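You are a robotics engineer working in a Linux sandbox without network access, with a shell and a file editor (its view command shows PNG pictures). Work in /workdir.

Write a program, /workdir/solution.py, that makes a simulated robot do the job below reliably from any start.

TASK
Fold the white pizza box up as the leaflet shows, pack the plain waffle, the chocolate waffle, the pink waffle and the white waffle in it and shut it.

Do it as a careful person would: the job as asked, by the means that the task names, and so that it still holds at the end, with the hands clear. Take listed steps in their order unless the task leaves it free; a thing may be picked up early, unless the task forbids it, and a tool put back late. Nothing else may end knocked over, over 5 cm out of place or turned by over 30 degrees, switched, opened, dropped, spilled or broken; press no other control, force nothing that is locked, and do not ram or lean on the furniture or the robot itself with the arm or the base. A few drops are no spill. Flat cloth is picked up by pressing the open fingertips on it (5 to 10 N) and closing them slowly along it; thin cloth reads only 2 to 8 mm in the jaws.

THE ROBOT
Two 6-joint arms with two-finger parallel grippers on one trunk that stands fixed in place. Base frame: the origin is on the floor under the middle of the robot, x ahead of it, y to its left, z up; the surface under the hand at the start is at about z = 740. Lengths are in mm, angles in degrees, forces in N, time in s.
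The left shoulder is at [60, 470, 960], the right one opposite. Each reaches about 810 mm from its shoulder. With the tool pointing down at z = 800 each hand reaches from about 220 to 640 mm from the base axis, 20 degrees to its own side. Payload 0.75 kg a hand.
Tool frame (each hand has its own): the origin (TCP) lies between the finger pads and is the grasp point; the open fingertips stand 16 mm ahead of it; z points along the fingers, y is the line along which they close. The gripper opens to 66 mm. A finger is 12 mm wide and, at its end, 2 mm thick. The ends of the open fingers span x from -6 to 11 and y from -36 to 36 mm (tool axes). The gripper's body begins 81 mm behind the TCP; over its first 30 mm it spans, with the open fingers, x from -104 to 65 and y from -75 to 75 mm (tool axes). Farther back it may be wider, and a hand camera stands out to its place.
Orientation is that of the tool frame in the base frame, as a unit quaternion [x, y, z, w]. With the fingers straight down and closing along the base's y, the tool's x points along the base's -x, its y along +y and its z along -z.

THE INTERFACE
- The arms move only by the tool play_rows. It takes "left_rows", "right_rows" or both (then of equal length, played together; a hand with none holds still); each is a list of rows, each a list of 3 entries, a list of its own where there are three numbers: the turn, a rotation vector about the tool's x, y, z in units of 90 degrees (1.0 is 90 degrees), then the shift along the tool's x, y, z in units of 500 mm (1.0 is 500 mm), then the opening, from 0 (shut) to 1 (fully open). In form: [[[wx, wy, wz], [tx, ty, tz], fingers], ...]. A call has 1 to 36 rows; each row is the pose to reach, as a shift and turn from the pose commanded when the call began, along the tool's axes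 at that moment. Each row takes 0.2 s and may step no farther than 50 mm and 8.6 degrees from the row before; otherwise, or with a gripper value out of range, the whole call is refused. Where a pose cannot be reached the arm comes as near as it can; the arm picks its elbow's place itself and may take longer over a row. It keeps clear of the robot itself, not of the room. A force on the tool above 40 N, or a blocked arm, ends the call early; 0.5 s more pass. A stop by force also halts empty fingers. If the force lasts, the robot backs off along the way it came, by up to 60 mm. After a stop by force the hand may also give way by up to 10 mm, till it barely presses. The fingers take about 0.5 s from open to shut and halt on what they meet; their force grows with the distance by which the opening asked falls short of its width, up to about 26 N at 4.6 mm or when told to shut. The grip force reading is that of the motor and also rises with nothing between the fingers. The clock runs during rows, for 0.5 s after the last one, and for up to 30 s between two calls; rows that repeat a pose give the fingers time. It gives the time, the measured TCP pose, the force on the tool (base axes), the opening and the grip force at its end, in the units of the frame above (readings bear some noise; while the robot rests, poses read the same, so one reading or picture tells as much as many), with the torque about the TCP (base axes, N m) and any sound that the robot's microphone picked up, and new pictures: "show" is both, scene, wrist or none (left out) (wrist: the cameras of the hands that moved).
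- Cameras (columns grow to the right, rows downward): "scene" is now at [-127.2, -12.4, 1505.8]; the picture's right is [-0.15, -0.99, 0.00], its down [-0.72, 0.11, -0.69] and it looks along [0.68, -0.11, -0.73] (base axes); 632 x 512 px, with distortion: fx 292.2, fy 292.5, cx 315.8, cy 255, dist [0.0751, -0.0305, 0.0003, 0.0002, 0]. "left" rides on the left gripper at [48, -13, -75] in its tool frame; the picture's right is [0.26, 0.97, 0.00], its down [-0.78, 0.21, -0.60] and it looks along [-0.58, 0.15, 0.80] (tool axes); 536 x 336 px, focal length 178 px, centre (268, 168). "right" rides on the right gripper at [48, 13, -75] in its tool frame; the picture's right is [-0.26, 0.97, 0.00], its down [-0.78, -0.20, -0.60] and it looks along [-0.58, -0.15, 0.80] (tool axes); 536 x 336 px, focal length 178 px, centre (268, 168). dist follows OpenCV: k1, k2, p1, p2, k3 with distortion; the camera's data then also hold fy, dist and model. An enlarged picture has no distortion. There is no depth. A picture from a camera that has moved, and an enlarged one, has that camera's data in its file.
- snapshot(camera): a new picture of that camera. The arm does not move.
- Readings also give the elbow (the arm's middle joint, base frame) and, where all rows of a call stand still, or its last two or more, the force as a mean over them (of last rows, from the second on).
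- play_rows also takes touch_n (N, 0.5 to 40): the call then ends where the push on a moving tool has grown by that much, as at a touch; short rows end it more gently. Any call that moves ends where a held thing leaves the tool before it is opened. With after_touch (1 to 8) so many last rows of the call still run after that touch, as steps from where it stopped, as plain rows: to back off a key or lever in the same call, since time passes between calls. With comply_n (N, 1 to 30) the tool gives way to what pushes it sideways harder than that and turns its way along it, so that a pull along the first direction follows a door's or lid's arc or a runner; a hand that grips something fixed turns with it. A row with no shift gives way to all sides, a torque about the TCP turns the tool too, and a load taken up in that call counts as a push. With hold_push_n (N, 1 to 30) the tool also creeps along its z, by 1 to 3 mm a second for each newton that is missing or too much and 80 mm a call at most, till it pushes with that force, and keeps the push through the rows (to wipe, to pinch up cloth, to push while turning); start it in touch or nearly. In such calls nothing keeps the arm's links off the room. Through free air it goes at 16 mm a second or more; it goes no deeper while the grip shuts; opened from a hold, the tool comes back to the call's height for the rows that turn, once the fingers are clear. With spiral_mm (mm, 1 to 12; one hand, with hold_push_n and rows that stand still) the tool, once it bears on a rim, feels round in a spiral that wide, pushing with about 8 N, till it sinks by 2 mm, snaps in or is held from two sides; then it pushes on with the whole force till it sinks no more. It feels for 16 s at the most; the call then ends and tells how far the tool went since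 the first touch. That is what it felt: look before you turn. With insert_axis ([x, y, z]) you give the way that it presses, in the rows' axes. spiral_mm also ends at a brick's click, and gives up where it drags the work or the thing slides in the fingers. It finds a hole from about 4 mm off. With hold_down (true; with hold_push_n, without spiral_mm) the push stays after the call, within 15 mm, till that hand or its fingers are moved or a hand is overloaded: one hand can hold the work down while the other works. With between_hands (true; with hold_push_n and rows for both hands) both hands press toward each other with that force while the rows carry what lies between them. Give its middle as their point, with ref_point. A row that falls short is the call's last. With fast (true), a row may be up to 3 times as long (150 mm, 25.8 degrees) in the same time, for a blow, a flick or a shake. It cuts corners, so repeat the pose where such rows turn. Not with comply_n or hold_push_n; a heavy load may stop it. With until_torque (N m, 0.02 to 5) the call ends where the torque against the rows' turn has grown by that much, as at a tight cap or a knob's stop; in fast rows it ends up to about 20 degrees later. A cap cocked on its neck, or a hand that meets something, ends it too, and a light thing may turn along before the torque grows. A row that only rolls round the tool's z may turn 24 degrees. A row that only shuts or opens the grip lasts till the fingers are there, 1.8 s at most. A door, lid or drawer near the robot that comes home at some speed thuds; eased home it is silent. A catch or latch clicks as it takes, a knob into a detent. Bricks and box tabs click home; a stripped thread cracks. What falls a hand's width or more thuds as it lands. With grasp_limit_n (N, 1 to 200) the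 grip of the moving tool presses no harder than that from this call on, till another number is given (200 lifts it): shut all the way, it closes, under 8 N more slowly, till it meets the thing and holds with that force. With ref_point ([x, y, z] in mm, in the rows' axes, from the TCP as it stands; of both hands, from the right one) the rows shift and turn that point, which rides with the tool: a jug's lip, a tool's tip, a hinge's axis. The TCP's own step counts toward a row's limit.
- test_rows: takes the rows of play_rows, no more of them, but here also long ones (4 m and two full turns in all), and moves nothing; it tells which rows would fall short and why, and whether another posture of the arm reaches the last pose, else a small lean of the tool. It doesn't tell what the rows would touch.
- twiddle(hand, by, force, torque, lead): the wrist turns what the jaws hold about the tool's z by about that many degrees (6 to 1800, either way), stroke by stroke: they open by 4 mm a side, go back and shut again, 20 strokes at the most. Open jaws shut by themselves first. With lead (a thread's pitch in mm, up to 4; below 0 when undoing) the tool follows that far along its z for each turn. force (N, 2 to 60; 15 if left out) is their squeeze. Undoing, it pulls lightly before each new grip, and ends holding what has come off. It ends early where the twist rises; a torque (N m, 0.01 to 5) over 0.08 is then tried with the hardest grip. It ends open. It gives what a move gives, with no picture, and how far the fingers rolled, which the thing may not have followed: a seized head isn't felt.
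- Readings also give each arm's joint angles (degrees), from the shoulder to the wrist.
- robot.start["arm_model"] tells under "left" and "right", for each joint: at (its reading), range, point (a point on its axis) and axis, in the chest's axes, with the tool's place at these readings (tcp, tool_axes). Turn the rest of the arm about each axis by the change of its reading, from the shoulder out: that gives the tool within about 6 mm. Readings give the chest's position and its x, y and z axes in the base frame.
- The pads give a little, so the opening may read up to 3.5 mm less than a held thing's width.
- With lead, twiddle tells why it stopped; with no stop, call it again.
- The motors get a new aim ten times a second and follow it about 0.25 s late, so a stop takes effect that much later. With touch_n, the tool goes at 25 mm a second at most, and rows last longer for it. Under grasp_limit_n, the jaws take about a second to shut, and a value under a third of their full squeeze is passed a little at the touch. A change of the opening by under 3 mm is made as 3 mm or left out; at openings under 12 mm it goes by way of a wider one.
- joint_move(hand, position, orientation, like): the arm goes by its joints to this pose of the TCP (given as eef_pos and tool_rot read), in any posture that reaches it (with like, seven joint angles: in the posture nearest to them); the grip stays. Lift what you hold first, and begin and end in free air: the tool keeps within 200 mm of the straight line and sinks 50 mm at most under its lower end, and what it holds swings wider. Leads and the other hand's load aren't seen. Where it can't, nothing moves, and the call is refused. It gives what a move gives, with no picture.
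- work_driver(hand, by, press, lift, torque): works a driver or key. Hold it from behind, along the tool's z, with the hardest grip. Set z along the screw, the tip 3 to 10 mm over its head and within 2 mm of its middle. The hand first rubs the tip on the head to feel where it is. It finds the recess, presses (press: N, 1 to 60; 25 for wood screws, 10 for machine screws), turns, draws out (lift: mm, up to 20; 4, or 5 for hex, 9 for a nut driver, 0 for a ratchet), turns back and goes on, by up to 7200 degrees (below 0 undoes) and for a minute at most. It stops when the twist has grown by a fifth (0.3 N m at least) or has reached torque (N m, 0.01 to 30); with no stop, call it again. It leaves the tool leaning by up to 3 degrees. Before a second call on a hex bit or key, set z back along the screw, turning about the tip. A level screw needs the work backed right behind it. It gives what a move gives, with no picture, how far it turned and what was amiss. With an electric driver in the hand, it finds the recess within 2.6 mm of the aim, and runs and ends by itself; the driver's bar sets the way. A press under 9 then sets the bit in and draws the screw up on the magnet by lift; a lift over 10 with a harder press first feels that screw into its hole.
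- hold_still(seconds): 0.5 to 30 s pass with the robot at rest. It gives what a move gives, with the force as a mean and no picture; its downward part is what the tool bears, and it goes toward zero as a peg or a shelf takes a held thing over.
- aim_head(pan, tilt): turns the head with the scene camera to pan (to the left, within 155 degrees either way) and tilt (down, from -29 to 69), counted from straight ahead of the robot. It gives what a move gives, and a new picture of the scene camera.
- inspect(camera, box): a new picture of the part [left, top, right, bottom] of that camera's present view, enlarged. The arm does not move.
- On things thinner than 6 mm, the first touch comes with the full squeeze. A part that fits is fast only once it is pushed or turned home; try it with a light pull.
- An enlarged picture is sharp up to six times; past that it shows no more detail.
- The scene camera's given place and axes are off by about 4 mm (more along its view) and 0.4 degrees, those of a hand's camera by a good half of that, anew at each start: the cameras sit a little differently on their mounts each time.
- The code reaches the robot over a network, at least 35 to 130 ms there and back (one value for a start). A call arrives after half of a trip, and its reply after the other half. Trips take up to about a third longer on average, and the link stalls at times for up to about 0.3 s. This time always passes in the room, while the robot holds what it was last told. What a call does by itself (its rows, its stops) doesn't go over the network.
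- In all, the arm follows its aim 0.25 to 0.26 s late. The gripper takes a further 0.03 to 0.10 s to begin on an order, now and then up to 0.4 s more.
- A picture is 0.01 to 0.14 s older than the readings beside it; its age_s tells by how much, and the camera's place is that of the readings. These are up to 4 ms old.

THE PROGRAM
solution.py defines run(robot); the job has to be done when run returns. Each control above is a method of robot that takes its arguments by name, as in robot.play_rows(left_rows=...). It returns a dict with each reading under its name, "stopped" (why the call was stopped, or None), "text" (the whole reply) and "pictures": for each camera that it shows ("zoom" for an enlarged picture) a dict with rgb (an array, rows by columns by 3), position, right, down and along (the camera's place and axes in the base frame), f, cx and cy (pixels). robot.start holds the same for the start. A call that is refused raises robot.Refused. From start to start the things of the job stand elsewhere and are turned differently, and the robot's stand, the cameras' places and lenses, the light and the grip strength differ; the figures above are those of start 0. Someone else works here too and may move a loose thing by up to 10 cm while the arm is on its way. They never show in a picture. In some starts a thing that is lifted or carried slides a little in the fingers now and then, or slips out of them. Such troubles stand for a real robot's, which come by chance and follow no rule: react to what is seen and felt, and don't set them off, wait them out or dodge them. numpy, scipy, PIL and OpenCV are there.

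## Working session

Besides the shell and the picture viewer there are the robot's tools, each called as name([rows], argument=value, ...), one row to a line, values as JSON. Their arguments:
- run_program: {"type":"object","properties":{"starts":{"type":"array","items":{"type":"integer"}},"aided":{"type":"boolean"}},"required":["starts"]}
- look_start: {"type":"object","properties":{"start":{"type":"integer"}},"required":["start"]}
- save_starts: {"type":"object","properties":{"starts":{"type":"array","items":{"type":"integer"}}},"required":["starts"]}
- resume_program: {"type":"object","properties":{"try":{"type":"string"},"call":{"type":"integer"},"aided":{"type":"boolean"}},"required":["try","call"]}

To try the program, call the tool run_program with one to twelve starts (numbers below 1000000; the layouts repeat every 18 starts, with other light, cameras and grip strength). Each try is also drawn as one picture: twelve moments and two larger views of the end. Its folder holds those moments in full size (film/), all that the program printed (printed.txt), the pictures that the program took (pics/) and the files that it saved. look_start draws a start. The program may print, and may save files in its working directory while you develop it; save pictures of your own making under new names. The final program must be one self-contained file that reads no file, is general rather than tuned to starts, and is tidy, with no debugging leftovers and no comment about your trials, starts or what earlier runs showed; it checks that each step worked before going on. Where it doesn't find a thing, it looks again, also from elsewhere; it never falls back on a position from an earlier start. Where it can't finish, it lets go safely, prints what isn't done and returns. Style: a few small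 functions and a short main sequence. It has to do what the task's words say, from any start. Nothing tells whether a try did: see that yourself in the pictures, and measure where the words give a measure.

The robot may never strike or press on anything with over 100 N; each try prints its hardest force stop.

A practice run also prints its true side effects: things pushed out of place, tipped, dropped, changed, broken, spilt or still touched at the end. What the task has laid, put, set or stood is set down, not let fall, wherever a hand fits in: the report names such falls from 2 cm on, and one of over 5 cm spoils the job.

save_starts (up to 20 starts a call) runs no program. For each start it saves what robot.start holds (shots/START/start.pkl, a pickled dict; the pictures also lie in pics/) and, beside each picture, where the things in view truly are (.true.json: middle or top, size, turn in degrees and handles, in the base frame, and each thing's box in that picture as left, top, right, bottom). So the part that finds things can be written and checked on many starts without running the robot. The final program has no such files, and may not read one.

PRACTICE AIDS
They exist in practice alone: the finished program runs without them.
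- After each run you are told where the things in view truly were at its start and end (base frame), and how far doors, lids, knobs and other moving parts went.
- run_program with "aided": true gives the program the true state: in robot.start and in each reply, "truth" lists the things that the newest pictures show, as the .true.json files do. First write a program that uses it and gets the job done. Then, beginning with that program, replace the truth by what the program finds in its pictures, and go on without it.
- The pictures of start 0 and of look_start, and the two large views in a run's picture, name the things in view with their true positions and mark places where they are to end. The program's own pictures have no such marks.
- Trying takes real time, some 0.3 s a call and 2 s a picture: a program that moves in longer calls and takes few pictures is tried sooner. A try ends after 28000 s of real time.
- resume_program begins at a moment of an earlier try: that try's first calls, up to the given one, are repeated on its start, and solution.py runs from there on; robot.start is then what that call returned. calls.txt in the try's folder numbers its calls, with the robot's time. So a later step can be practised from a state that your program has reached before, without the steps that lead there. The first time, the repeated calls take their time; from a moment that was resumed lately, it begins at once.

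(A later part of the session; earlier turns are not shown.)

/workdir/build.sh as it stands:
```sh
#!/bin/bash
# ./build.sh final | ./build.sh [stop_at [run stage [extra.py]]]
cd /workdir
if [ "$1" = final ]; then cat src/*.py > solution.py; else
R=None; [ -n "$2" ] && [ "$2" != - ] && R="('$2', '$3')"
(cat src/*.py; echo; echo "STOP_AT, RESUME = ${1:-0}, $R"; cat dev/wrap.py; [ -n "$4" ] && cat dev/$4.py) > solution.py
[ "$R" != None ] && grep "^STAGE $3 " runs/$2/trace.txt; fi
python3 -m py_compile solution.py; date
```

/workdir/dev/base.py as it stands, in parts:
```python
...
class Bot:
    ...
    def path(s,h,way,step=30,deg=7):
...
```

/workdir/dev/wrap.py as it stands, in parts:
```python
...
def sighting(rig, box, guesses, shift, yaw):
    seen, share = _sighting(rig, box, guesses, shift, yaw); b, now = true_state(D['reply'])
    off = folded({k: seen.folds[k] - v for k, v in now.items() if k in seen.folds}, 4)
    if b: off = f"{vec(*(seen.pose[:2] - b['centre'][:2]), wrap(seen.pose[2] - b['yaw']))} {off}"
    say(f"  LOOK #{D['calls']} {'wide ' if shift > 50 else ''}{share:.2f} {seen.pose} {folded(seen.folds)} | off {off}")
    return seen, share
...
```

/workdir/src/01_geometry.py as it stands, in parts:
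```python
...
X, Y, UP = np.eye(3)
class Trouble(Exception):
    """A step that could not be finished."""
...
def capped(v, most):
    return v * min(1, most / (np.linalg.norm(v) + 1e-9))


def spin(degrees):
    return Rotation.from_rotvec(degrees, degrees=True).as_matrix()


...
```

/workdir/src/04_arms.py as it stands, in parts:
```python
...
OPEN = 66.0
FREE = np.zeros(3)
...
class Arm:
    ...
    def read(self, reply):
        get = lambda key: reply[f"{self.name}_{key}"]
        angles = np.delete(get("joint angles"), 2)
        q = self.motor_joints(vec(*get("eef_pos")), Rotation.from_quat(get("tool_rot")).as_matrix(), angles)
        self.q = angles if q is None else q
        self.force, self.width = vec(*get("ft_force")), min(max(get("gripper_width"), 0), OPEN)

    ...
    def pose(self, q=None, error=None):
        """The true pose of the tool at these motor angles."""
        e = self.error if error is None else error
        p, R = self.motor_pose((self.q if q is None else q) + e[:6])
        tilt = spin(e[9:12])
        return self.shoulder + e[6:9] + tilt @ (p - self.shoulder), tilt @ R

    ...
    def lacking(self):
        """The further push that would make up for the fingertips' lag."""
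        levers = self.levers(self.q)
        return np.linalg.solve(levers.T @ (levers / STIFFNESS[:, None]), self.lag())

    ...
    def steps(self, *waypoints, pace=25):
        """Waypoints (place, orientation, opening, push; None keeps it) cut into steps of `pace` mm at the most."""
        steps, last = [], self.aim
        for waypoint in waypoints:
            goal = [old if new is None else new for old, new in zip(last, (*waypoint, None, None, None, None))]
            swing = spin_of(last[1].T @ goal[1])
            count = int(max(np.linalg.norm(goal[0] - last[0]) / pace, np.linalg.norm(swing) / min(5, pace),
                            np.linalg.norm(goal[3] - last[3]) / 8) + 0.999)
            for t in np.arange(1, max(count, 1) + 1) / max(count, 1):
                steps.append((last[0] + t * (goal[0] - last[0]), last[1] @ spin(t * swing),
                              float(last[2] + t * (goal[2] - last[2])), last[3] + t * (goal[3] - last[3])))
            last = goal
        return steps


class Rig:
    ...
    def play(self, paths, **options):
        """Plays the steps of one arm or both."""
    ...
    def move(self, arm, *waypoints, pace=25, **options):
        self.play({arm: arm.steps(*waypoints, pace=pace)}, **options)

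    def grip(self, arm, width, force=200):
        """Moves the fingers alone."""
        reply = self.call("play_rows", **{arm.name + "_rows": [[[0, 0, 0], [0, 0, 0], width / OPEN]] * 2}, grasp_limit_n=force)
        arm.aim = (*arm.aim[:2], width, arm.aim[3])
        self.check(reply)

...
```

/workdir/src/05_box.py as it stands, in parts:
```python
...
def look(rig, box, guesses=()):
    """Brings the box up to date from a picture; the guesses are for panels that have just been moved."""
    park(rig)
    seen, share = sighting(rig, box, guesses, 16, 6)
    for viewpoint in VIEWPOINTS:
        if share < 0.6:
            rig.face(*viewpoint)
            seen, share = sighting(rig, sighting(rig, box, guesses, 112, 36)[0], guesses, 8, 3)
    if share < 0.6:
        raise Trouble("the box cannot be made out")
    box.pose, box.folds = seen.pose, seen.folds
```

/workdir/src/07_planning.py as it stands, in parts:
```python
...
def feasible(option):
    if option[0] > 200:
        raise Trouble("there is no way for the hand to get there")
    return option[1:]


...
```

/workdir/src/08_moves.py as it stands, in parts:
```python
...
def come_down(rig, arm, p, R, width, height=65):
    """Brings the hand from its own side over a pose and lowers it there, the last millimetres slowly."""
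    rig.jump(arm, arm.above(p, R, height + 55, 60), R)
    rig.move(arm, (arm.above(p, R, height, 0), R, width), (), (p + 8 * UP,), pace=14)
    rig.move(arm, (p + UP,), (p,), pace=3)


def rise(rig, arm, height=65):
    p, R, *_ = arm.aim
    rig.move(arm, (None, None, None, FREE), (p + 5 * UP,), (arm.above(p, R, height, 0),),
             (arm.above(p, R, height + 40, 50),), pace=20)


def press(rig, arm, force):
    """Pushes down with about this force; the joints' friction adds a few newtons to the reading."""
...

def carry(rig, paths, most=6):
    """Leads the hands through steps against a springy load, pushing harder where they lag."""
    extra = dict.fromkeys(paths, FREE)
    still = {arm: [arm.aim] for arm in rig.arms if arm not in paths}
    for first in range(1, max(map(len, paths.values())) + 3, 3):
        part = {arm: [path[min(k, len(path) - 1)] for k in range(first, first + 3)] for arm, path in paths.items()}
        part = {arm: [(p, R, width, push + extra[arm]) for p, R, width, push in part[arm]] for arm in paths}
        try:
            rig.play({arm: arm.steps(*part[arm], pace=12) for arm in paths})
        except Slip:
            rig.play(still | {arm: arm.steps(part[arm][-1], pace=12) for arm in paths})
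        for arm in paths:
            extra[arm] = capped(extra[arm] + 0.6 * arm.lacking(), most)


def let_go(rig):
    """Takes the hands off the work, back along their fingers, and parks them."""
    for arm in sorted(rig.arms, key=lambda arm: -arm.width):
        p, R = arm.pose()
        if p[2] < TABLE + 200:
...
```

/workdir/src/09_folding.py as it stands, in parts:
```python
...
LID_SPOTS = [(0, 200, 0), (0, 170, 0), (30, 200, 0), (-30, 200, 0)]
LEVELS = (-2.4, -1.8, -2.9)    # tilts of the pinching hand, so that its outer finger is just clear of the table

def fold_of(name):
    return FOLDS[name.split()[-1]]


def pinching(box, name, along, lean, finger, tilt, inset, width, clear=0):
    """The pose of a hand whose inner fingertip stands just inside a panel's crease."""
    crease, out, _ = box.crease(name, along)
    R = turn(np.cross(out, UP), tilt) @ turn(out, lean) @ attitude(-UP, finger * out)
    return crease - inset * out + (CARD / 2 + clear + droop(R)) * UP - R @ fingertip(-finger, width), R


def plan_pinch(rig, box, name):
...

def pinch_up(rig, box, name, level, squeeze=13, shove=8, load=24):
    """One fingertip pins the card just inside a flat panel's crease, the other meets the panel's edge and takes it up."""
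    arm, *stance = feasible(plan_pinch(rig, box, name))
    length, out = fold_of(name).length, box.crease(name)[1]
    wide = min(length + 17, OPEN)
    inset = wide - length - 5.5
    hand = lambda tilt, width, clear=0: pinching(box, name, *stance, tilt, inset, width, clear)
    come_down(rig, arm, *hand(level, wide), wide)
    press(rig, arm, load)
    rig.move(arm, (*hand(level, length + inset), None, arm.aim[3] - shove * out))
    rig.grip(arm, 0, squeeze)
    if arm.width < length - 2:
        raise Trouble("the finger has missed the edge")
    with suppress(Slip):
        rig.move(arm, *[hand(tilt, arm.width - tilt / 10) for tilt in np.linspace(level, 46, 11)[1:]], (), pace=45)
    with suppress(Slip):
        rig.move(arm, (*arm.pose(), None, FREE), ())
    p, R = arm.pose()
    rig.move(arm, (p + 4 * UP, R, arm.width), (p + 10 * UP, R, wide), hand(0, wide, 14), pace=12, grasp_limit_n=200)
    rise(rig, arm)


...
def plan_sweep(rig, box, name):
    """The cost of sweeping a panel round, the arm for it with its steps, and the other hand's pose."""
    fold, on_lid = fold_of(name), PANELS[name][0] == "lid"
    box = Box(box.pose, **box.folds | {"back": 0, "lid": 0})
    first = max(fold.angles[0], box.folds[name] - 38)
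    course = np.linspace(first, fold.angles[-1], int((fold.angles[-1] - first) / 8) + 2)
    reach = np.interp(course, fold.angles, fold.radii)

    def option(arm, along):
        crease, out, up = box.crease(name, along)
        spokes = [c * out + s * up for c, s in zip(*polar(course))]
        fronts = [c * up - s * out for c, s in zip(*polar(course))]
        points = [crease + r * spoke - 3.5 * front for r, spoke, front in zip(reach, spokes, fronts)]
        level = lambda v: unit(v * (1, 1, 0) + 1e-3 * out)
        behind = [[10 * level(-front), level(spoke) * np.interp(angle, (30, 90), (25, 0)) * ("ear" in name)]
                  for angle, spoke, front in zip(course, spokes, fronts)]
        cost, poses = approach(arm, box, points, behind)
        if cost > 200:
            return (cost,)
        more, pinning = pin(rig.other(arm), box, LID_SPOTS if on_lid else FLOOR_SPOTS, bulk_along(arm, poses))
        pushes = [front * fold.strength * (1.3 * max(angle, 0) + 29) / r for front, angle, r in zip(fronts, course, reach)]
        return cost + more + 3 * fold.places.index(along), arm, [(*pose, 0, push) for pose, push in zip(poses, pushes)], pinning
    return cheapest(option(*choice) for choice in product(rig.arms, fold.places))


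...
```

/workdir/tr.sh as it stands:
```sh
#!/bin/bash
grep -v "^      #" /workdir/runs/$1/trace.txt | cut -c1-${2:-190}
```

```bash
cd /workdir && sed -n '/STAGE 7_0/,/LOOK #287/p' runs/052_start7/trace.txt | grep -v "park\|press\|joint" | cut -c1-140
```

```text
STAGE 7_0 call 200 t=348 fold the right front ear
    cost sweep <lambda> 34 ['right', '.', '.']
      #202 356s play_ come_down<sweep L tip[344.7  53.3 751.1] F[-1.  2.  3.] w0.0 
      #203 357s play_ come_down<sweep L tip[345.5  49.7 744.1] F[-2.  4.  4.] w0.0 
      #208 366s play_ come_down<sweep R tip[486.3 -90.5 768.1] F[-3. -3.  3.] w0.0 
      #209 367s play_ come_down<sweep R tip[485.9 -89.2 761.4] F[2. 2. 1.] w0.0 
      #210 368s play_ carry<sweep R tip[470.6 -98.9 761.4] F[ 8.  5. -4.] w0.0 
      #211 370s play_ carry<sweep R tip[ 450.5 -103.2  758.4] F[ 8.  4. -3.] w0.0 
      #212 371s play_ carry<sweep R tip[432.4 -95.5 759.7] F[ 6.  4. -4.] w0.0 
      #213 372s play_ carry<sweep R tip[415.8 -83.7 758.5] F[-4. -5.  3.] w0.0 
      #214 373s play_ carry<sweep R tip[408.  -66.2 758.6] F[-5. -6.  2.] w0.0 
      #215 375s play_ carry<sweep R tip[409.5 -50.5 757.6] F[-6. -8.  2.] w0.0 
      #216 376s play_ carry<sweep R tip[413.6 -31.6 758.5] F[-6. -6.  2.] w0.0 
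      #217 377s play_ carry<sweep R tip[426.4 -18.7 759.2] F[-5. -6.  3.] w0.0 
      #218 378s play_ carry<sweep R tip[430.5 -14.8 759.7] F[-6. -7.  2.] w0.0 
      #219 379s play_ carry<sweep R tip[429.6 -15.1 760.2] F[ 3.  4. -4.] w0.0 
      #220 380s hold_ sweep<achieve 
      #221 383s play_ sweep<achieve R tip[428.5 -92.7 762.2] F[ 5.  4. -4.] w0.0 
      #222 386s play_ rise<sweep R tip[ 401.  -137.   863.7] F[ 6.  4. -2.] w0.0 
      #223 389s play_ rise<sweep L tip[325.3  96.6 848.3] F[ 4. -4. -2.] w0.0 
      #226 392s inspe sighting<sighting 
  LOOK #226 0.68 [345.2  21.7 360.9] rs=96 rfe=90 ls=87 | off [-2.8 -9.3 -0.1] 
STAGE 8_0 call 226 t=392 fold the right back ear
    cost sweep <lambda> 23 ['left', '.', '.']
      #228 400s play_ come_down<sweep R tip[345.4  -8.2 752.1] F[ 0. -0.  2.] w0.0 
      #229 401s play_ come_down<sweep R tip[345.9  -7.1 746.1] F[-0.  0.  3.] w0.0 
      #234 409s play_ come_down<sweep L tip[480.9 135.2 782.4] F[-6.  6. 16.] w0.0 
      #235 411s play_ come_down<sweep L tip[480.5 136.  763.5] F[-7.  4.  1.] w0.0 
      #236 412s play_ carry<sweep L tip[463.5 145.7 760.7] F[ 7. -4. -2.] w0.0 
      #237 413s play_ carry<sweep L tip[443.7 146.  759. ] F[ 6. -3. -2.] w0.0 
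      #238 414s play_ carry<sweep L tip[426.6 141.  758.2] F[ 5. -2. -4.] w0.0 
      #239 416s play_ carry<sweep L tip[414.6 126.9 758.1] F[-0.  2. -4.] w0.0 
      #240 417s play_ carry<sweep L tip[404.2 110.9 754. ] F[-4.  4.  2.] w0.0 
      #241 418s play_ carry<sweep L tip[405.1  94.4 756.3] F[ 6. -3. -2.] w0.0 
      #242 419s play_ carry<sweep L tip[408.7  76.7 755.2] F[ 2. -1. -2.] w0.0 
      #243 420s play_ carry<sweep L tip[423.6  63.5 754.6] F[-0. -0.  2.] w0.0 
      #244 422s play_ carry<sweep L tip[426.9  60.8 756.5] F[ 2. -3. -4.] w0.0 
      #245 423s play_ carry<sweep L tip[427.7  61.  757. ] F[ 0. -1. -4.] w0.0 
      #246 424s hold_ sweep<achieve 
      #247 427s play_ sweep<achieve L tip[421.4 137.5 755. ] F[ 2. -2.  1.] w0.0 
      #248 429s play_ rise<sweep L tip[393.6 177.8 862.3] F[ 5. -3. -3.] w0.0 
      #249 432s play_ rise<sweep R tip[327.1 -55.1 849.9] F[ 4.  6. -2.] w0.0 
      #252 436s inspe sighting<sighting 
  LOOK #252 0.74 [345.6  21.6 360.8] rs=87 rfe=90 rbe=86 ls=87 | off [-2.4 -8.4 -0.2] 
STAGE 9_0 call 252 t=436 move the box
    cost easiest tow 0 ['left', 'left side', 0, 0, -1]
      #254 442s play_ come_down<tow L tip[232.9  24.5 769.7] F[ 0. -1.  2.] w56.4 
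      #255 443s play_ come_down<tow L tip[233.4  21.5 762.6] F[-1.  2.  2.] w56.4 
      #256 444s play_ tow<achieve L tip[238.6  23.  761.7] F[-3.  6.  0.] w1.7 
      #257 447s play_ tow<achieve L tip[297.9  21.5 762.4] F[-3.  5.  2.] w1.7 
      #258 449s play_ tow<achieve L tip[299.7  22.7 762.1] F[0. 1. 2.] w43.9 
      #259 451s play_ rise<tow L tip[282.5  71.9 868.9] F[ 4. -7. -1.] w43.9 
      #261 453s inspe sighting<sighting 
  LOOK #261 0.83 [404.6  19.9 359.8] rs=84 rfe=90 rbe=87 ls=87 | off [-2.4 -9.1 -0.2] 
STAGE 10_0 call 261 t=453 fold the left front ear
    cost sweep <lambda> 44 ['right', '.', '.']
      #263 460s play_ come_down<sweep L tip[403.9  50.7 753.7] F[-4.  3.  3.] w0.0 
      #264 462s play_ come_down<sweep L tip[404.5  49.9 746. ] F[-5.  3.  4.] w0.0 
      #269 470s play_ come_down<sweep R tip[262.2 -92.9 766. ] F[0. 1. 2.] w0.0 
      #270 472s play_ come_down<sweep R tip[263.  -91.2 758. ] F[-2. -2.  2.] w0.0 
      #271 473s play_ carry<sweep R tip[ 281.  -102.   758.2] F[ 3.  6. -3.] w0.0 
      #272 474s play_ carry<sweep R tip[ 298.9 -102.3  759.9] F[0. 1. 1.] w0.0 
      #273 475s play_ carry<sweep R tip[ 312.5 -101.2  758.6] F[-10. -10.   4.] w0.0 
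      #274 476s play_ carry<sweep R tip[324.3 -89.2 757.9] F[-15. -16.   7.] w0.0 
      #275 478s play_ carry<sweep R tip[333.4 -75.4 757.8] F[-15. -23.  10.] w0.0 
      #276 479s play_ carry<sweep R tip[344.1 -69.9 758.9] F[2. 4. 4.] w0.0 
   STOP #276 ['carry', 'sweep'] stopped in row 3 (right hand): the force on the tool passed its limit at 40 N (the readings are from after t
  TROUBLE Trouble stopped in row 3 (right hand): the force on the tool passed its limit at 40 N (the readings are from after the stop); th @
      #277 480s play_ let_go<let_go L tip[423.7  71.3 748. ] F[0. 2. 3.] w0.0 
      #278 481s play_ let_go<let_go L tip[423.7  71.3 748.1] F[1. 1. 2.] w0.0 
      #279 482s play_ let_go<let_go L tip[424.9  87.5 769.1] F[ 5. -3. -4.] w0.0 
      #280 484s play_ rise<let_go L tip[399.3 129.1 874.4] F[ 5. -3. -3.] w0.0 
      #281 485s play_ let_go<let_go R tip[343.6 -70.1 758.6] F[2. 3. 0.] w0.0 
      #282 486s play_ let_go<let_go R tip[343.6 -70.2 758.6] F[ 2.  2. -1.] w0.0 
      #283 487s play_ let_go<let_go R tip[343.2 -77.  784.1] F[ 4.  6. -4.] w0.0 
      #284 490s play_ rise<let_go R tip[ 323.1 -122.1  892. ] F[ 5.  6. -1.] w0.0 
      #287 493s inspe sighting<sighting 
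  LOOK #287 0.18 [408.6  24.7 354.2] rs=84 rfe=95 rbe=87 ls=82 | off [ 20.6 137.7   5.2] 
```

```bash
cd /workdir && cat > ed.py <<'EOF'
def sub(f, a, b):
    f = '/workdir/src/' + next(x for x in sorted(__import__('os').listdir('/workdir/src')) if x.startswith(f)) if f[0].isdigit() else f
    s = open(f).read(); assert s.count(a) == 1, (f, s.count(a), a); open(f, 'w').write(s.replace(a, b))
def fn(f, name, text):
    """replace a top-level function"""
    import re
    f = '/workdir/src/' + next(x for x in sorted(__import__('os').listdir('/workdir/src')) if x.startswith(f))
    s = open(f).read(); a = s.index(f'\ndef {name}(') + 1
    m = re.search(r'\n\n\n(?=\S)', s[a:]); b = a + m.start() + 1 if m else len(s)
    open(f, 'w').write(s[:a] + text.strip('\n') + '\n' + s[b:])
EOF
python3 - <<'EOF'
from ed import *
fn('09', 'pinch_up', '''
def pinch_up(rig, box, name, level):
    """One fingertip pins the card just inside a flat panel's crease, the other meets the panel's edge and takes it up."""
    arm, *stance = feasible(plan_pinch(rig, box, name))
    length = fold_of(name).length
    wide = min(length + 17, OPEN)
    inset = wide - length - 5.5
    hand = lambda tilt, width, clear=0: pinching(box, name, *stance, tilt, inset, width, clear)
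    come_down(rig, arm, *hand(level, wide), wide)
    press(rig, arm, 24)
    rig.move(arm, hand(level, length + inset - 3))
    rig.grip(arm, 0, 13)
    if arm.width < length - 2:
        raise Trouble("the finger has missed the edge")
    with suppress(Slip):
        rig.move(arm, *[(*hand(tilt, arm.width - tilt / 10), 0, arm.aim[3] * np.interp(tilt, (25, 46), (1, 0.6)))
                        for tilt in np.linspace(level, 46, 11)[1:]], pace=45)
    p, R = arm.pose()
    rig.move(arm, (p, R, arm.width + 1, FREE), (p + 4 * UP,), (p + 10 * UP, R, wide), hand(0, wide, 14), pace=12, grasp_limit_n=200)
    rise(rig, arm)
''')
sub('09', 'LEVELS = (-2.4, -1.8, -2.9) ', 'LEVELS = (-1.8, -1.2, -2.4) ')
sub('04', '''            for t in np.arange(1, max(count, 1) + 1) / max(count, 1):
                steps.append((last[0] + t * (goal[0] - last[0]), last[1] @ spin(t * swing),
                              float(last[2] + t * (goal[2] - last[2])), last[3] + t * (goal[3] - last[3])))''',
'''            width = last[2] if last[2] > 0 else min(self.width, goal[2])
            for t in np.arange(1, max(count, 1) + 1) / max(count, 1):
                steps.append((last[0] + t * (goal[0] - last[0]), last[1] @ spin(t * swing),
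                              float(width + t * (goal[2] - width)), last[3] + t * (goal[3] - last[3])))''')
fn('08', 'carry', '''
def carry(rig, paths, most=6):
    """Leads the hands through steps against a springy load, pushing harder where they lag; backs out of a jam."""
    extra = dict.fromkeys(paths, FREE)
    for first in range(1, max(map(len, paths.values())) + 3, 3):
        part = {arm: [path[min(k, len(path) - 1)] for k in range(first, first + 3)] for arm, path in paths.items()}
        part = {arm: [(p, R, width, push + extra[arm]) for p, R, width, push in part[arm]] for arm in paths}
        try:
            rig.play({arm: arm.steps(*part[arm], pace=12) for arm in paths})
            if max(np.hypot(*arm.force[:2]) for arm in paths) > 21:
                raise Trouble("the card has jammed")
        except Slip:
            rig.play({arm: arm.steps(part[arm][-1] if arm in paths else arm.aim, pace=12) for arm in rig.arms})
        except Trouble:
            rig.play({arm: arm.steps(*[(*step[:3], FREE) for step in path[:first][::-1]], pace=12) for arm, path in paths.items()})
            raise
        for arm in paths:
            extra[arm] = capped(extra[arm] + 0.6 * arm.lacking(), most)
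''')
sub('09', '''        points = [crease + r * spoke - 3.5 * front for r, spoke, front in zip(reach, spokes, fronts)]''',
'''        points = [crease + r * spoke - 3.5 * front + z * UP for r, spoke, front, z in zip(reach, spokes, fronts, climb)]''')
sub('09', '''    reach = np.interp(course, fold.angles, fold.radii)
''', '''    reach = np.interp(course, fold.angles, fold.radii)
    climb = np.interp(course, (-5, 60), (-7, 8)) * ("ear" in name)    # rubbing upward keeps an ear's corner off the floor
''')
sub('05', 'sighting(rig, box, guesses, 112, 36)', 'sighting(rig, box, guesses, 140, 36)')
EOF
sed -n '/^def carry/,/^def let_go/p' src/08*.py | head -5; ./build.sh 0
```

```text
def carry(rig, paths, most=6):
    """Leads the hands through steps against a springy load, pushing harder where they lag; backs out of a jam."""
    extra = dict.fromkeys(paths, FREE)
    for first in range(1, max(map(len, paths.values())) + 3, 3):
        part = {arm: [path[min(k, len(path) - 1)] for k in range(first, first + 3)] for arm, path in paths.items()}
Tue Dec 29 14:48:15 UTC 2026
```

run_program(starts=[16,7,0,13,3], aided=true)

```text
start 16: the program ran to its end; ended at 894 s after 491 calls; force stops 0; side effects: none; picture: runs/054_start16/film.png
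truly, at the start (base frame, mm): white pizza box middle [408.0, 100.0, 741.0], turned 178.0 degrees; plain waffle middle [346.0, -306.0, 760.0], turned -92.0 degrees; white pizza box inside top [408.0, 98.0, 743.0], turned 178.0 degrees; chocolate waffle middle [430.0, -314.0, 760.0], turned -99.0 degrees; pink waffle middle [513.0, -322.0, 760.0], turned -93.0 degrees; white waffle middle [597.0, -330.0, 760.0], turned -97.0 degrees; power valve middle [350.0, -453.0, 792.0], turned -90.0 degrees; power valve middle [415.0, -453.0, 792.0], turned -90.0 degrees; power valve middle [480.0, -453.0, 792.0], turned -90.0 degrees; waffle board middle [472.0, -318.0, 745.0], turned -95.0 degrees; rectifier valve middle [415.0, -518.0, 792.0], turned -90.0 degrees; small valve middle [260.0, -445.0, 778.0], turned -90.0 degrees; white pizza box back wall middle [404.0, -4.0, 741.0], turned to -0.0 degrees (shut 90.0, open 0.0); white pizza box right back ear middle [273.0, 2.0, 741.0], turned to 0.0 degrees (shut 90.0, open 0.0); white pizza box right side middle [277.0, 105.0, 741.0], turned to 0.0 degrees (shut 90.0, open 0.0); small valve middle [350.0, -518.0, 778.0], turned -90.0 degrees
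truly, at the end (base frame, mm): white pizza box middle [405.0, 107.0, 742.0], turned -179.0 degrees; plain waffle middle [346.0, -306.0, 760.0], turned -92.0 degrees; white pizza box inside top [405.0, 106.0, 743.0], turned -179.0 degrees; chocolate waffle middle [430.0, -314.0, 760.0], turned -99.0 degrees; pink waffle middle [513.0, -322.0, 760.0], turned -93.0 degrees; white waffle middle [597.0, -330.0, 760.0], turned -97.0 degrees; power valve middle [350.0, -453.0, 792.0], turned -90.0 degrees; small valve middle [260.0, -445.0, 778.0], turned -90.0 degrees; wheel unit middle [282.0, 436.0, 769.0], turned -90.0 degrees; small valve middle [260.0, -495.0, 778.0], turned -90.0 degrees; power valve middle [415.0, -453.0, 792.0], turned -90.0 degrees; ball castor middle [282.0, 368.0, 753.0], turned -90.0 degrees; small valve middle [350.0, -518.0, 778.0], turned -90.0 degrees; wheel unit middle [282.0, 506.0, 769.0], turned -90.0 degrees; small valve middle [260.0, -545.0, 778.0], turned -90.0 degrees; rectifier valve middle [415.0, -518.0, 792.0], turned -90.0 degrees
truly, parts that move: white pizza box back wall turns from 90 (shut) to 0 (open) degrees: -0 at the start, -0.2 to 0.2 on the way, -0 at the end; white pizza box right back ear turns from 90 (shut) to 0 (open) degrees: 0 at the start, -46.9 to 154.4 on the way, 86.8 at the end; white pizza box right side turns from 90 (shut) to 0 (open) degrees: 0 at the start, 0 to 151.3 on the way, 90.2 at the end; white pizza box right lid wing turns from 90 (shut) to 0 (open) degrees: 0 at the start, 0 to 0.1 on the way, 0.1 at the end; white pizza box lid turns from 90 (shut) to 0 (open) degrees: 0 at the start, 0 to 0.1 on the way, -0 at the end; white pizza box lid flap turns from 90 (shut) to 0 (open) degrees: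 0 at the start, 0 to 0 on the way, 0 at the end; white pizza box left lid wing turns from 90 (shut) to 0 (open) degrees: 0 at the start, 0 to 0.1 on the way, 0.1 at the end; white pizza box left back ear turns from 90 (shut) to 0 (open) degrees: 0 at the start, -56.6 to 154.9 on the way, 86.5 at the end
Stopped: could not lock the front wall. Not done: folding the tray, folding the lid, packing the waffles, shutting the box.
END t=893 calls=491 retries=['get the right side off the table x2', 'get the left side off the table x5', 'get the liner off the table x2', 'lock the front wall x4']

start 7: the program ran to its end; ended at 761 s after 428 calls; force stops 1, the hardest at 40 N; side effects: none; picture: runs/054_start7/film.png
truly, at the start (base frame, mm): white pizza box middle [455.0, 11.0, 741.0], turned -16.0 degrees; plain waffle middle [314.0, -262.0, 760.0], turned -106.0 degrees; white pizza box inside top [455.0, 13.0, 743.0], turned -16.0 degrees; chocolate waffle middle [394.0, -289.0, 760.0], turned -113.0 degrees; pink waffle middle [473.0, -316.0, 760.0], turned -107.0 degrees; white waffle middle [553.0, -344.0, 760.0], turned -111.0 degrees; white pizza box left side middle [328.0, 48.0, 741.0], turned to 0.0 degrees (shut 90.0, open 0.0); white pizza box left front ear middle [299.0, -53.0, 741.0], turned to -0.0 degrees (shut 90.0, open 0.0); power valve middle [350.0, -453.0, 792.0], turned -90.0 degrees; power valve middle [415.0, -453.0, 792.0], turned -90.0 degrees; small valve middle [260.0, -445.0, 778.0], turned -90.0 degrees; white pizza box left back ear middle [357.0, 148.0, 741.0], turned to 0.0 degrees (shut 90.0, open 0.0); waffle board middle [433.0, -303.0, 745.0], turned -109.0 degrees; power valve middle [480.0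, -453.0, 792.0], turned -90.0 degrees; small valve middle [260.0, -495.0, 778.0], turned -90.0 degrees; white pizza box front wall middle [426.0, -89.0, 741.0], turned to -0.0 degrees (shut 90.0, open 0.0)
truly, at the end (base frame, mm): white pizza box middle [391.0, 55.0, 742.0], turned 1.0 degrees; plain waffle middle [314.0, -262.0, 760.0], turned -106.0 degrees; white pizza box inside top [391.0, 57.0, 743.0], turned 1.0 degrees; chocolate waffle middle [398.0, -289.0, 760.0], turned -113.0 degrees; pink waffle middle [473.0, -317.0, 760.0], turned -107.0 degrees; white waffle middle [553.0, -344.0, 760.0], turned -111.0 degrees; power valve middle [350.0, -453.0, 792.0], turned -90.0 degrees; small valve middle [260.0, -445.0, 778.0], turned -90.0 degrees; power valve middle [415.0, -453.0, 792.0], turned -90.0 degrees; wheel unit middle [282.0, 436.0, 769.0], turned -90.0 degrees; small valve middle [260.0, -495.0, 778.0], turned -90.0 degrees; ball castor middle [282.0, 370.0, 753.0], turned -91.0 degrees; small valve middle [350.0, -518.0, 778.0], turned -90.0 degrees; wheel unit middle [282.0, 506.0, 769.0], turned -90.0 degrees; rectifier valve middle [415.0, -518.0, 792.0], turned -90.0 degrees; small valve middle [260.0, -545.0, 778.0], turned -90.0 degrees
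truly, parts that move: white pizza box left side turns from 90 (shut) to 0 (open) degrees: 0 at the start, 0 to 148.6 on the way, 89.1 at the end; white pizza box left front ear turns from 90 (shut) to 0 (open) degrees: -0 at the start, -36.3 to 158.5 on the way, 89.4 at the end; white pizza box left back ear turns from 90 (shut) to 0 (open) degrees: 0 at the start, -36.3 to 160.5 on the way, 90.6 at the end; white pizza box front wall turns from 90 (shut) to 0 (open) degrees: -0 at the start, -3.6 to 90.5 on the way, 42.9 at the end; white pizza box wall top turns from 90 (shut) to 0 (open) degrees: -0 at the start, -0 to 97.7 on the way, 54.2 at the end; white pizza box back wall turns from 90 (shut) to 0 (open) degrees: -0 at the start, -0.6 to 0.9 on the way, 0 at the end; white pizza box inner wall turns from 90 (shut) to 0 (open) degrees: -0 at the start, -0 to 72.4 on the way, 38.9 at the end; white pizza box right side turns from 90 (shut) to 0 (open) degrees: 0 at the start, 0 to 146.9 on the way, 87.9 at the end
Stopped: could not lock the front wall. Not done: folding the tray, folding the lid, packing the waffles, shutting the box.
END t=761 calls=428 retries=['get the right side off the table x3', 'lock the front wall x4']

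start 0: the program ran to its end; ended at 909 s after 506 calls; force stops 1, the hardest at 40 N; side effects: none; picture: runs/054_start0/film.png
truly, at the start (base frame, mm): white pizza box middle [429.0, 166.0, 741.0], turned -177.0 degrees; plain waffle middle [272.0, -261.0, 760.0], turned -90.0 degrees; white pizza box inside top [429.0, 165.0, 743.0], turned -177.0 degrees; chocolate waffle middle [356.0, -265.0, 760.0], turned -97.0 degrees; pink waffle middle [440.0, -269.0, 760.0], turned -91.0 degrees; white waffle middle [524.0, -273.0, 760.0], turned -95.0 degrees; power valve middle [415.0, -403.0, 792.0], turned -90.0 degrees; power valve middle [480.0, -403.0, 792.0], turned -90.0 degrees; power valve middle [350.0, -403.0, 792.0], turned -90.0 degrees; waffle board middle [398.0, -267.0, 745.0], turned -93.0 degrees; rectifier valve middle [415.0, -468.0, 792.0], turned -90.0 degrees; power valve middle [480.0, -468.0, 792.0], turned -90.0 degrees; white pizza box right back ear middle [303.0, 56.0, 741.0], turned to 0.0 degrees (shut 90.0, open 0.0); valve block middle [415.0, -435.0, 748.0], turned -90.0 degrees; white pizza box right side middle [298.0, 160.0, 741.0], turned to 0.0 degrees (shut 90.0, open 0.0); small valve middle [350.0, -468.0, 778.0], turned -90.0 degrees
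truly, at the end (base frame, mm): white pizza box middle [422.0, 105.0, 742.0], turned 180.0 degrees; plain waffle middle [272.0, -265.0, 760.0], turned -89.0 degrees; white pizza box inside top [422.0, 103.0, 743.0], turned 180.0 degrees; chocolate waffle middle [356.0, -268.0, 760.0], turned -96.0 degrees; pink waffle middle [440.0, -271.0, 760.0], turned -90.0 degrees; white waffle middle [523.0, -274.0, 760.0], turned -94.0 degrees; power valve middle [350.0, -403.0, 792.0], turned -90.0 degrees; small valve middle [260.0, -395.0, 778.0], turned -90.0 degrees; small valve middle [260.0, -445.0, 778.0], turned -90.0 degrees; small valve middle [350.0, -468.0, 778.0], turned -90.0 degrees; power valve middle [415.0, -403.0, 792.0], turned -90.0 degrees; small valve middle [260.0, -495.0, 778.0], turned -90.0 degrees; rectifier valve middle [415.0, -468.0, 792.0], turned -90.0 degrees; ball castor middle [282.0, 418.0, 753.0], turned -90.0 degrees; wheel unit middle [282.0, 486.0, 769.0], turned -90.0 degrees; small valve block middle [260.0, -445.0, 748.0], turned -90.0 degrees
truly, parts that move: white pizza box right back ear turns from 90 (shut) to 0 (open) degrees: 0 at the start, -46.8 to 162.3 on the way, 90.8 at the end; white pizza box right side turns from 90 (shut) to 0 (open) degrees: 0 at the start, 0 to 151.3 on the way, 90.4 at the end; white pizza box back wall turns from 90 (shut) to 0 (open) degrees: -0 at the start, -0.6 to 0.2 on the way, -0 at the end; white pizza box right lid wing turns from 90 (shut) to 0 (open) degrees: 0 at the start, 0 to 0 on the way, 0 at the end; white pizza box lid turns from 90 (shut) to 0 (open) degrees: 0 at the start, 0 to 0.1 on the way, -0 at the end; white pizza box lid flap turns from 90 (shut) to 0 (open) degrees: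 0 at the start, 0 to 0 on the way, 0 at the end; white pizza box left back ear turns from 90 (shut) to 0 (open) degrees: 0 at the start, -45 to 157.1 on the way, 87.9 at the end; white pizza box front wall turns from 90 (shut) to 0 (open) degrees: -0 at the start, -0.1 to 90.5 on the way, 18.8 at the end
Stopped: could not lock the front wall. Not done: folding the tray, folding the lid, packing the waffles, shutting the box.
END t=909 calls=506 retries=['get the right side off the table x2', 'get the left side off the table x7', 'lock the front wall x4']

start 13: the program ran to its end; ended at 971 s after 525 calls; force stops 1, the hardest at 40 N; side effects: none; picture: runs/054_start13/film.png
truly, at the start (base frame, mm): white pizza box middle [462.0, 124.0, 741.0], turned 141.0 degrees; plain waffle middle [616.0, -270.0, 760.0], turned 96.0 degrees; white pizza box inside top [461.0, 123.0, 743.0], turned 141.0 degrees; chocolate waffle middle [532.0, -275.0, 760.0], turned 89.0 degrees; pink waffle middle [448.0, -279.0, 760.0], turned 95.0 degrees; white waffle middle [364.0, -284.0, 760.0], turned 91.0 degrees; small valve middle [360.0, -395.0, 778.0], turned -90.0 degrees; white pizza box back wall middle [396.0, 43.0, 741.0], turned to -0.0 degrees (shut 90.0, open 0.0); power valve middle [450.0, -403.0, 792.0], turned -90.0 degrees; white pizza box lid middle [333.0, -34.0, 741.0], turned to -0.0 degrees (shut 90.0, open 0.0); white pizza box right back ear middle [294.0, 127.0, 741.0], turned to 0.0 degrees (shut 90.0, open 0.0); white pizza box right lid wing middle [237.0, 41.0, 741.0], turned to 0.0 degrees (shut 90.0, open 0.0); small valve middle [360.0, -445.0, 778.0], turned -90.0 degrees; power valve middle [515.0, -403.0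, 792.0], turned -90.0 degrees; white pizza box right side middle [360.0, 207.0, 741.0], turned to 0.0 degrees (shut 90.0, open 0.0); waffle board middle [490.0, -277.0, 745.0], turned 93.0 degrees
truly, at the end (base frame, mm): white pizza box middle [433.0, 89.0, 742.0], turned 179.0 degrees; plain waffle middle [616.0, -276.0, 760.0], turned 95.0 degrees; white pizza box inside top [433.0, 87.0, 743.0], turned 179.0 degrees; chocolate waffle middle [532.0, -280.0, 760.0], turned 88.0 degrees; pink waffle middle [448.0, -283.0, 760.0], turned 94.0 degrees; white waffle middle [364.0, -286.0, 760.0], turned 90.0 degrees; small valve middle [360.0, -395.0, 778.0], turned -90.0 degrees; small valve middle [360.0, -445.0, 778.0], turned -90.0 degrees; small valve middle [360.0, -495.0, 778.0], turned -90.0 degrees; power valve middle [450.0, -403.0, 792.0], turned -90.0 degrees; ball castor middle [382.0, 418.0, 753.0], turned -90.0 degrees; wheel unit middle [382.0, 486.0, 769.0], turned -90.0 degrees; small valve block middle [360.0, -445.0, 748.0], turned -90.0 degrees; small valve middle [450.0, -468.0, 778.0], turned -90.0 degrees; wheel unit middle [382.0, 556.0, 769.0], turned -90.0 degrees; power valve middle [515.0, -403.0, 792.0], turned -90.0 degrees
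truly, parts that move: white pizza box back wall turns from 90 (shut) to 0 (open) degrees: -0 at the start, -0.2 to 0.3 on the way, 0 at the end; white pizza box lid turns from 90 (shut) to 0 (open) degrees: -0 at the start, -0 to 0.2 on the way, -0 at the end; white pizza box right back ear turns from 90 (shut) to 0 (open) degrees: 0 at the start, -38.4 to 167.4 on the way, 89.9 at the end; white pizza box right lid wing turns from 90 (shut) to 0 (open) degrees: 0 at the start, 0 to 0 on the way, 0 at the end; white pizza box right side turns from 90 (shut) to 0 (open) degrees: 0 at the start, 0 to 149.2 on the way, 89.3 at the end; white pizza box right front ear turns from 90 (shut) to 0 (open) degrees: -0 at the start, -38.5 to 159.2 on the way, 89.7 at the end; white pizza box lid flap turns from 90 (shut) to 0 (open) degrees: 0 at the start, 0 to 0 on the way, 0 at the end; white pizza box left lid wing turns from 90 (shut) to 0 (open) degrees: 0 at the start, 0 to 0 on the way, 0 at the end
Stopped: could not lock the front wall. Not done: folding the tray, folding the lid, packing the waffles, shutting the box.
END t=971 calls=525 retries=['get the right side off the table x2', 'get the left side off the table x8', 'get the liner off the table x3', 'lock the front wall x4']

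start 3: the program ran to its end; ended at 490 s after 239 calls; force stops 0; side effects: waffle box right front ear is still touched; picture: runs/054_start3/film.png
truly, at the start (base frame, mm): white pizza box middle [423.0, 181.0, 741.0], turned 170.0 degrees; plain waffle middle [600.0, -275.0, 760.0], turned 89.0 degrees; white pizza box inside top [423.0, 179.0, 743.0], turned 170.0 degrees; chocolate waffle middle [516.0, -270.0, 760.0], turned 82.0 degrees; pink waffle middle [432.0, -264.0, 760.0], turned 88.0 degrees; white waffle middle [348.0, -259.0, 760.0], turned 84.0 degrees; power valve middle [400.0, -403.0, 792.0], turned -90.0 degrees; power valve middle [465.0, -403.0, 792.0], turned -90.0 degrees; waffle board middle [474.0, -267.0, 745.0], turned 86.0 degrees; small valve middle [310.0, -395.0, 778.0], turned -90.0 degrees; white pizza box right back ear middle [275.0, 102.0, 741.0], turned to 0.0 degrees (shut 90.0, open 0.0); white pizza box right lid wing middle [267.0, -1.0, 741.0], turned to 0.0 degrees (shut 90.0, open 0.0); power valve middle [530.0, -403.0, 792.0], turned -90.0 degrees; white pizza box lid flap middle [370.0, -112.0, 741.0], turned to 0.0 degrees (shut 90.0, open 0.0); white pizza box back wall middle [405.0, 78.0, 741.0], turned to -0.0 degrees (shut 90.0, open 0.0); rectifier valve middle [465.0, -468.0, 792.0], turned -90.0 degrees
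truly, at the end (base frame, mm): white pizza box middle [306.0, 115.0, 742.0], turned -170.0 degrees; plain waffle middle [600.0, -275.0, 760.0], turned 90.0 degrees; white pizza box inside top [306.0, 114.0, 743.0], turned -170.0 degrees; chocolate waffle middle [516.0, -271.0, 760.0], turned 83.0 degrees; pink waffle middle [432.0, -266.0, 760.0], turned 89.0 degrees; white waffle middle [348.0, -261.0, 760.0], turned 85.0 degrees; small valve middle [310.0, -395.0, 778.0], turned -90.0 degrees; small valve middle [310.0, -445.0, 778.0], turned -90.0 degrees; power valve middle [400.0, -403.0, 792.0], turned -90.0 degrees; small valve middle [310.0, -495.0, 778.0], turned -90.0 degrees; ball castor middle [332.0, 418.0, 753.0], turned -90.0 degrees; wheel unit middle [332.0, 486.0, 769.0], turned -90.0 degrees; small valve block middle [310.0, -445.0, 748.0], turned -90.0 degrees; small valve middle [400.0, -468.0, 778.0], turned -90.0 degrees; power valve middle [465.0, -403.0, 792.0], turned -90.0 degrees; rectifier valve middle [465.0, -468.0, 792.0], turned -90.0 degrees
truly, parts that move: white pizza box right back ear turns from 90 (shut) to 0 (open) degrees: 0 at the start, -47 to 0 on the way, -24.7 at the end; white pizza box right lid wing turns from 90 (shut) to 0 (open) degrees: 0 at the start, 0 to 0 on the way, 0 at the end; white pizza box lid flap turns from 90 (shut) to 0 (open) degrees: 0 at the start, 0 to 0 on the way, -0 at the end; white pizza box back wall turns from 90 (shut) to 0 (open) degrees: -0 at the start, -0 to 0.1 on the way, -0 at the end; white pizza box right front ear turns from 90 (shut) to 0 (open) degrees: -0 at the start, -47.1 to -0 on the way, -2 at the end; white pizza box inner wall turns from 90 (shut) to 0 (open) degrees: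 -0 at the start, -0 to -0 on the way, -0 at the end; white pizza box lid turns from 90 (shut) to 0 (open) degrees: 0 at the start, 0 to 0 on the way, 0 at the end; white pizza box right side turns from 90 (shut) to 0 (open) degrees: 0 at the start, 0 to 151.3 on the way, 89.9 at the end
Stopped: the box cannot be made out. Not done: folding the tray, folding the lid, packing the waffles, shutting the box.
END t=482 calls=239 retries=['get the right side off the table x2', 'get the left side off the table x8']
```

```bash
cd /workdir; for s in 16 0 13; do python3 pin_an.py 054_start$s | grep -v "come_d\|press\|tilt   0\.\|tilt  -0\..*inner( *-[5-9]" | awk '/^054/{n++} n<=4' ; done | cut -c1-110
```

```text
054_start16 1_0 right side  lambda> 0 ['left', 0, 0, -1]
   pinch_ tilt  -1.8 w 66.0 inner( -9.4, 1.9) outer(  6.1,-0.1) Fz  25 T -1.07 g 0
   pinch_ tilt  -1.7 w 58.5 inner( -8.1, 1.6) outer( -0.1,-0.2) Fz  23 T -0.89 g 12
   pinch_ tilt  45.5 w 25.2 inner(  0.2, 2.0) outer(-32.7,20.0) Fz   5 T -0.13 g 0
   -> rs=3  [ 0.7  3.4 -0.6]
054_start16 1_1 right side  lambda> 0 ['left', 0, 0, -1]
   pinch_ tilt  -1.3 w 65.6 inner( -9.2, 1.9) outer(  5.9, 0.5) Fz  26 T -0.99 g 0
   pinch_ tilt  -1.1 w 58.1 inner( -7.9, 2.0) outer( -0.4, 0.9) Fz  25 T -0.87 g 12
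   pinch_ tilt  45.6 w 46.2 inner( -2.6, 2.5) outer(-20.8,35.5) Fz  16 T -0.34 g 8
   -> rs=21  [ 9.3  1.7 -0.6]
054_start16 4_0 left side  mbda> 20 ['left', -55, 0, 1]
   pinch_ tilt  -2.0 w 64.9 inner(-10.9, 2.4) outer(  3.4, 0.1) Fz  28 T -0.97 g 0
   pinch_ tilt  -1.8 w 59.2 inner(-10.7, 2.1) outer( -2.1, 0.2) Fz  31 T -1.02 g 12
   pinch_ tilt  43.4 w 15.6 inner( -8.9, 2.7) outer(-48.1,13.4) Fz   4 T -0.11 g 0
   pinch_ tilt  -0.1 w 66.0 inner(-10.8,17.0) outer(  4.7,16.9) Fz   1 T  0.14 g 0
   -> rs=88  [-8.1  0.   1.8]
054_start16 4_1 left side  mbda> 14 ['left', -55, 0, 1]
   pinch_ tilt  -1.3 w 65.3 inner(-11.2, 2.0) outer(  3.5, 0.6) Fz  26 T -0.92 g 0
   pinch_ tilt  -1.5 w 59.8 inner(-11.3, 2.3) outer( -2.0, 0.7) Fz  28 T -0.81 g 13
   pinch_ tilt  43.6 w 10.2 inner( -5.5, 2.6) outer(-48.6, 9.7) Fz   7 T -0.04 g 0
   pinch_ tilt  -0.0 w 65.6 inner(-10.2,17.1) outer(  4.9,17.0) Fz  -0 T  0.16 g 0
   -> rs=88  [-9.9 -1.7  1.8]
054_start0 1_0 right side  lambda> 0 ['left', 0, 0, -1]
   pinch_ tilt  -2.0 w 66.1 inner(-11.1, 3.5) outer(  4.5, 1.1) Fz  21 T -0.85 g 0
   pinch_ tilt  -1.9 w 60.5 inner(-10.1, 3.3) outer( -0.1, 1.3) Fz  26 T -0.93 g 12
   pinch_ tilt  45.7 w  0.0 inner(  9.2,11.2) outer(-41.3,11.2) Fz   2 T -0.03 g 12
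   ->   [-7.8  6.1 -0.1]
054_start0 1_1 right side  lambda> 0 ['left', 0, 0, -1]
   pinch_ tilt  -1.3 w 65.9 inner( -8.9, 3.4) outer(  6.4, 2.0) Fz  28 T -0.93 g 0
   pinch_ tilt  -1.4 w 57.8 inner( -8.0, 3.4) outer( -0.7, 2.0) Fz  32 T -0.92 g 12
   pinch_ tilt  45.7 w 32.6 inner( -1.0, 3.4) outer(-28.8,26.8) Fz   6 T -0.13 g 0
   -> rs=17  [13.6 -3.3 -1.3]
054_start0 4_0 left side  mbda> 15 ['left', -55, 0, 1]
   pinch_ tilt  -1.1 w 64.4 inner( -9.5, 3.0) outer(  4.4, 1.8) Fz  26 T -0.96 g 0
   pinch_ tilt  -1.5 w 58.1 inner( -9.5, 3.4) outer( -1.9, 1.8) Fz  27 T -0.25 g 12
   pinch_ tilt  43.4 w  1.1 inner( -3.6, 3.6) outer(-53.3, 4.4) Fz   7 T -0.05 g 0
   -> rs=88  [-9.6 -1.9  2.1]
054_start0 4_1 left side  mbda> 11 ['left', -30, 0, 1]
   pinch_ tilt  -1.1 w 56.2 inner( -8.1, 3.3) outer( -2.4, 2.3) Fz  26 T -0.93 g 12
   pinch_ tilt  43.6 w  0.0 inner( -4.6, 3.0) outer(-55.1, 3.0) Fz   3 T -0.11 g 5
   -> rs=88  [-11.   -0.8   2. ]
054_start13 1_0 right side  <lambda> 7 ['left', 0, 0, 1]
   pinch_ tilt  -1.8 w 64.7 inner(-12.2, 6.4) outer(  2.0, 4.3) Fz  24 T -0.78 g 0
   pinch_ tilt  -1.8 w 60.3 inner(-12.0, 6.7) outer( -2.2, 4.8) Fz  23 T -0.71 g 12
   pinch_ tilt  46.3 w 24.9 inner(  3.1, 8.7) outer(-30.2,26.7) Fz   3 T -0.12 g 0
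   -> rs=8  [ 1.9 -1.7 -0.1]
054_start13 1_1 right side  <lambda> 9 ['left', 0, 0, 1]
   pinch_ tilt  -1.2 w 64.7 inner(-11.8, 6.4) outer(  2.3, 5.1) Fz  27 T -0.82 g 0
   pinch_ tilt  -1.4 w 60.9 inner(-11.5, 6.5) outer( -1.1, 4.9) Fz  26 T -0.58 g 12
   pinch_ tilt  45.7 w 41.2 inner( -4.4, 6.5) outer(-26.1,35.9) Fz  10 T -0.17 g 0
   -> rs=15  [10.1 -9.8 -0.8]
054_start13 4_0 left side  mbda> 18 ['left', -30, 0, 1]
   pinch_ tilt  -1.2 w 64.7 inner( -8.5, 5.3) outer(  5.7, 4.0) Fz  24 T -0.98 g 0
   pinch_ tilt  -1.6 w 55.7 inner( -8.5, 5.3) outer( -3.3, 3.8) Fz  28 T -0.92 g 12
   pinch_ tilt  43.8 w  0.0 inner( -2.7, 5.6) outer(-53.2, 5.6) Fz   2 T  0.00 g 8
   -> rs=88  [-8.4 -0.3  2. ]
054_start13 4_1 left side  mbda> 12 ['left', -55, 0, 1]
   pinch_ tilt  -1.1 w 57.1 inner( -9.3, 5.5) outer( -2.7, 4.3) Fz  28 T -0.84 g 12
   pinch_ tilt  44.1 w  7.0 inner( -5.1, 5.6) outer(-50.6,10.5) Fz   7 T -0.11 g 0
   -> rs=88  [-6.5 -1.6  1.5]
```

```bash
cd /workdir && ./tr.sh 054_start3 150 | tail -22;  sed -n '/STAGE.*front ear/,$p' runs/054_start3/trace.txt | grep "^      #" | tail -42 | cut -c1-120 | head -36
```

```text
    cost pinch_up <lambda> 0 ['left', 0, 0, 1]
  LOOK #169 0.69 [331.2 122.1 190.2] rs=88 | off [ 0.2 -0.9  0.2] 
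STAGE 4_5 call 169 t=327 get the left side off the table
    cost pinch_up <lambda> 0 ['left', 0, 0, 1]
  LOOK #181 0.73 [320.4 120.7 191.1] rs=88 ls=7 | off [ 0.4 -0.3  0.1] 
STAGE 4_6 call 181 t=354 get the left side off the table
    cost pinch_up <lambda> 0 ['left', 0, 0, 1]
  LOOK #193 0.67 [310.  118.3 190.8] rs=88 ls=10 | off [ 0.  -0.7 -0.2] 
STAGE 4_7 call 193 t=381 get the left side off the table
    cost pinch_up <lambda> 0 ['left', 0, 0, 1]
  LOOK #206 0.65 [306.  117.5 190.7] rs=89 ls=20 | off [ 0.  -0.5 -0.3] 
STAGE 5_0 call 206 t=408 fold the left side
    cost sweep <lambda> 14 ['left', '.', '.']
  LOOK #230 0.54 [306.4 114.9 190.1] rs=88 ls=89 | off [ 0.4 -0.1  0.1] 
  LOOK #232 wide 0.55 [306.5 115.3 190.2] rs=88 ls=90 | off [0.5 0.3 0.2] 
  LOOK #233 0.54 [306.3 114.9 190.1] rs=88 ls=89 | off [ 0.3 -0.1  0.1] 
  LOOK #235 wide 0.55 [306.2 113.8 190.1] rs=88 ls=91 | off [ 0.2 -1.2  0.1] 
  LOOK #236 0.54 [306.  113.5 190.1] rs=89 ls=90 | off [ 0.  -1.5  0.1] 
  LOOK #238 wide 0.57 [306.7 116.5 190.1] rs=87 ls=90 | off [0.7 1.5 0.1] 
  LOOK #239 0.54 [306.3 116.2 190.1] rs=88 ls=89 | off [0.3 1.2 0.1] 
  TROUBLE Trouble the box cannot be made out @ fold_tray>fold_in>achieve>achieve>look
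END t=482 calls=239 retries=['get the right side off the table x2', 'get the left side off the table x8']
```

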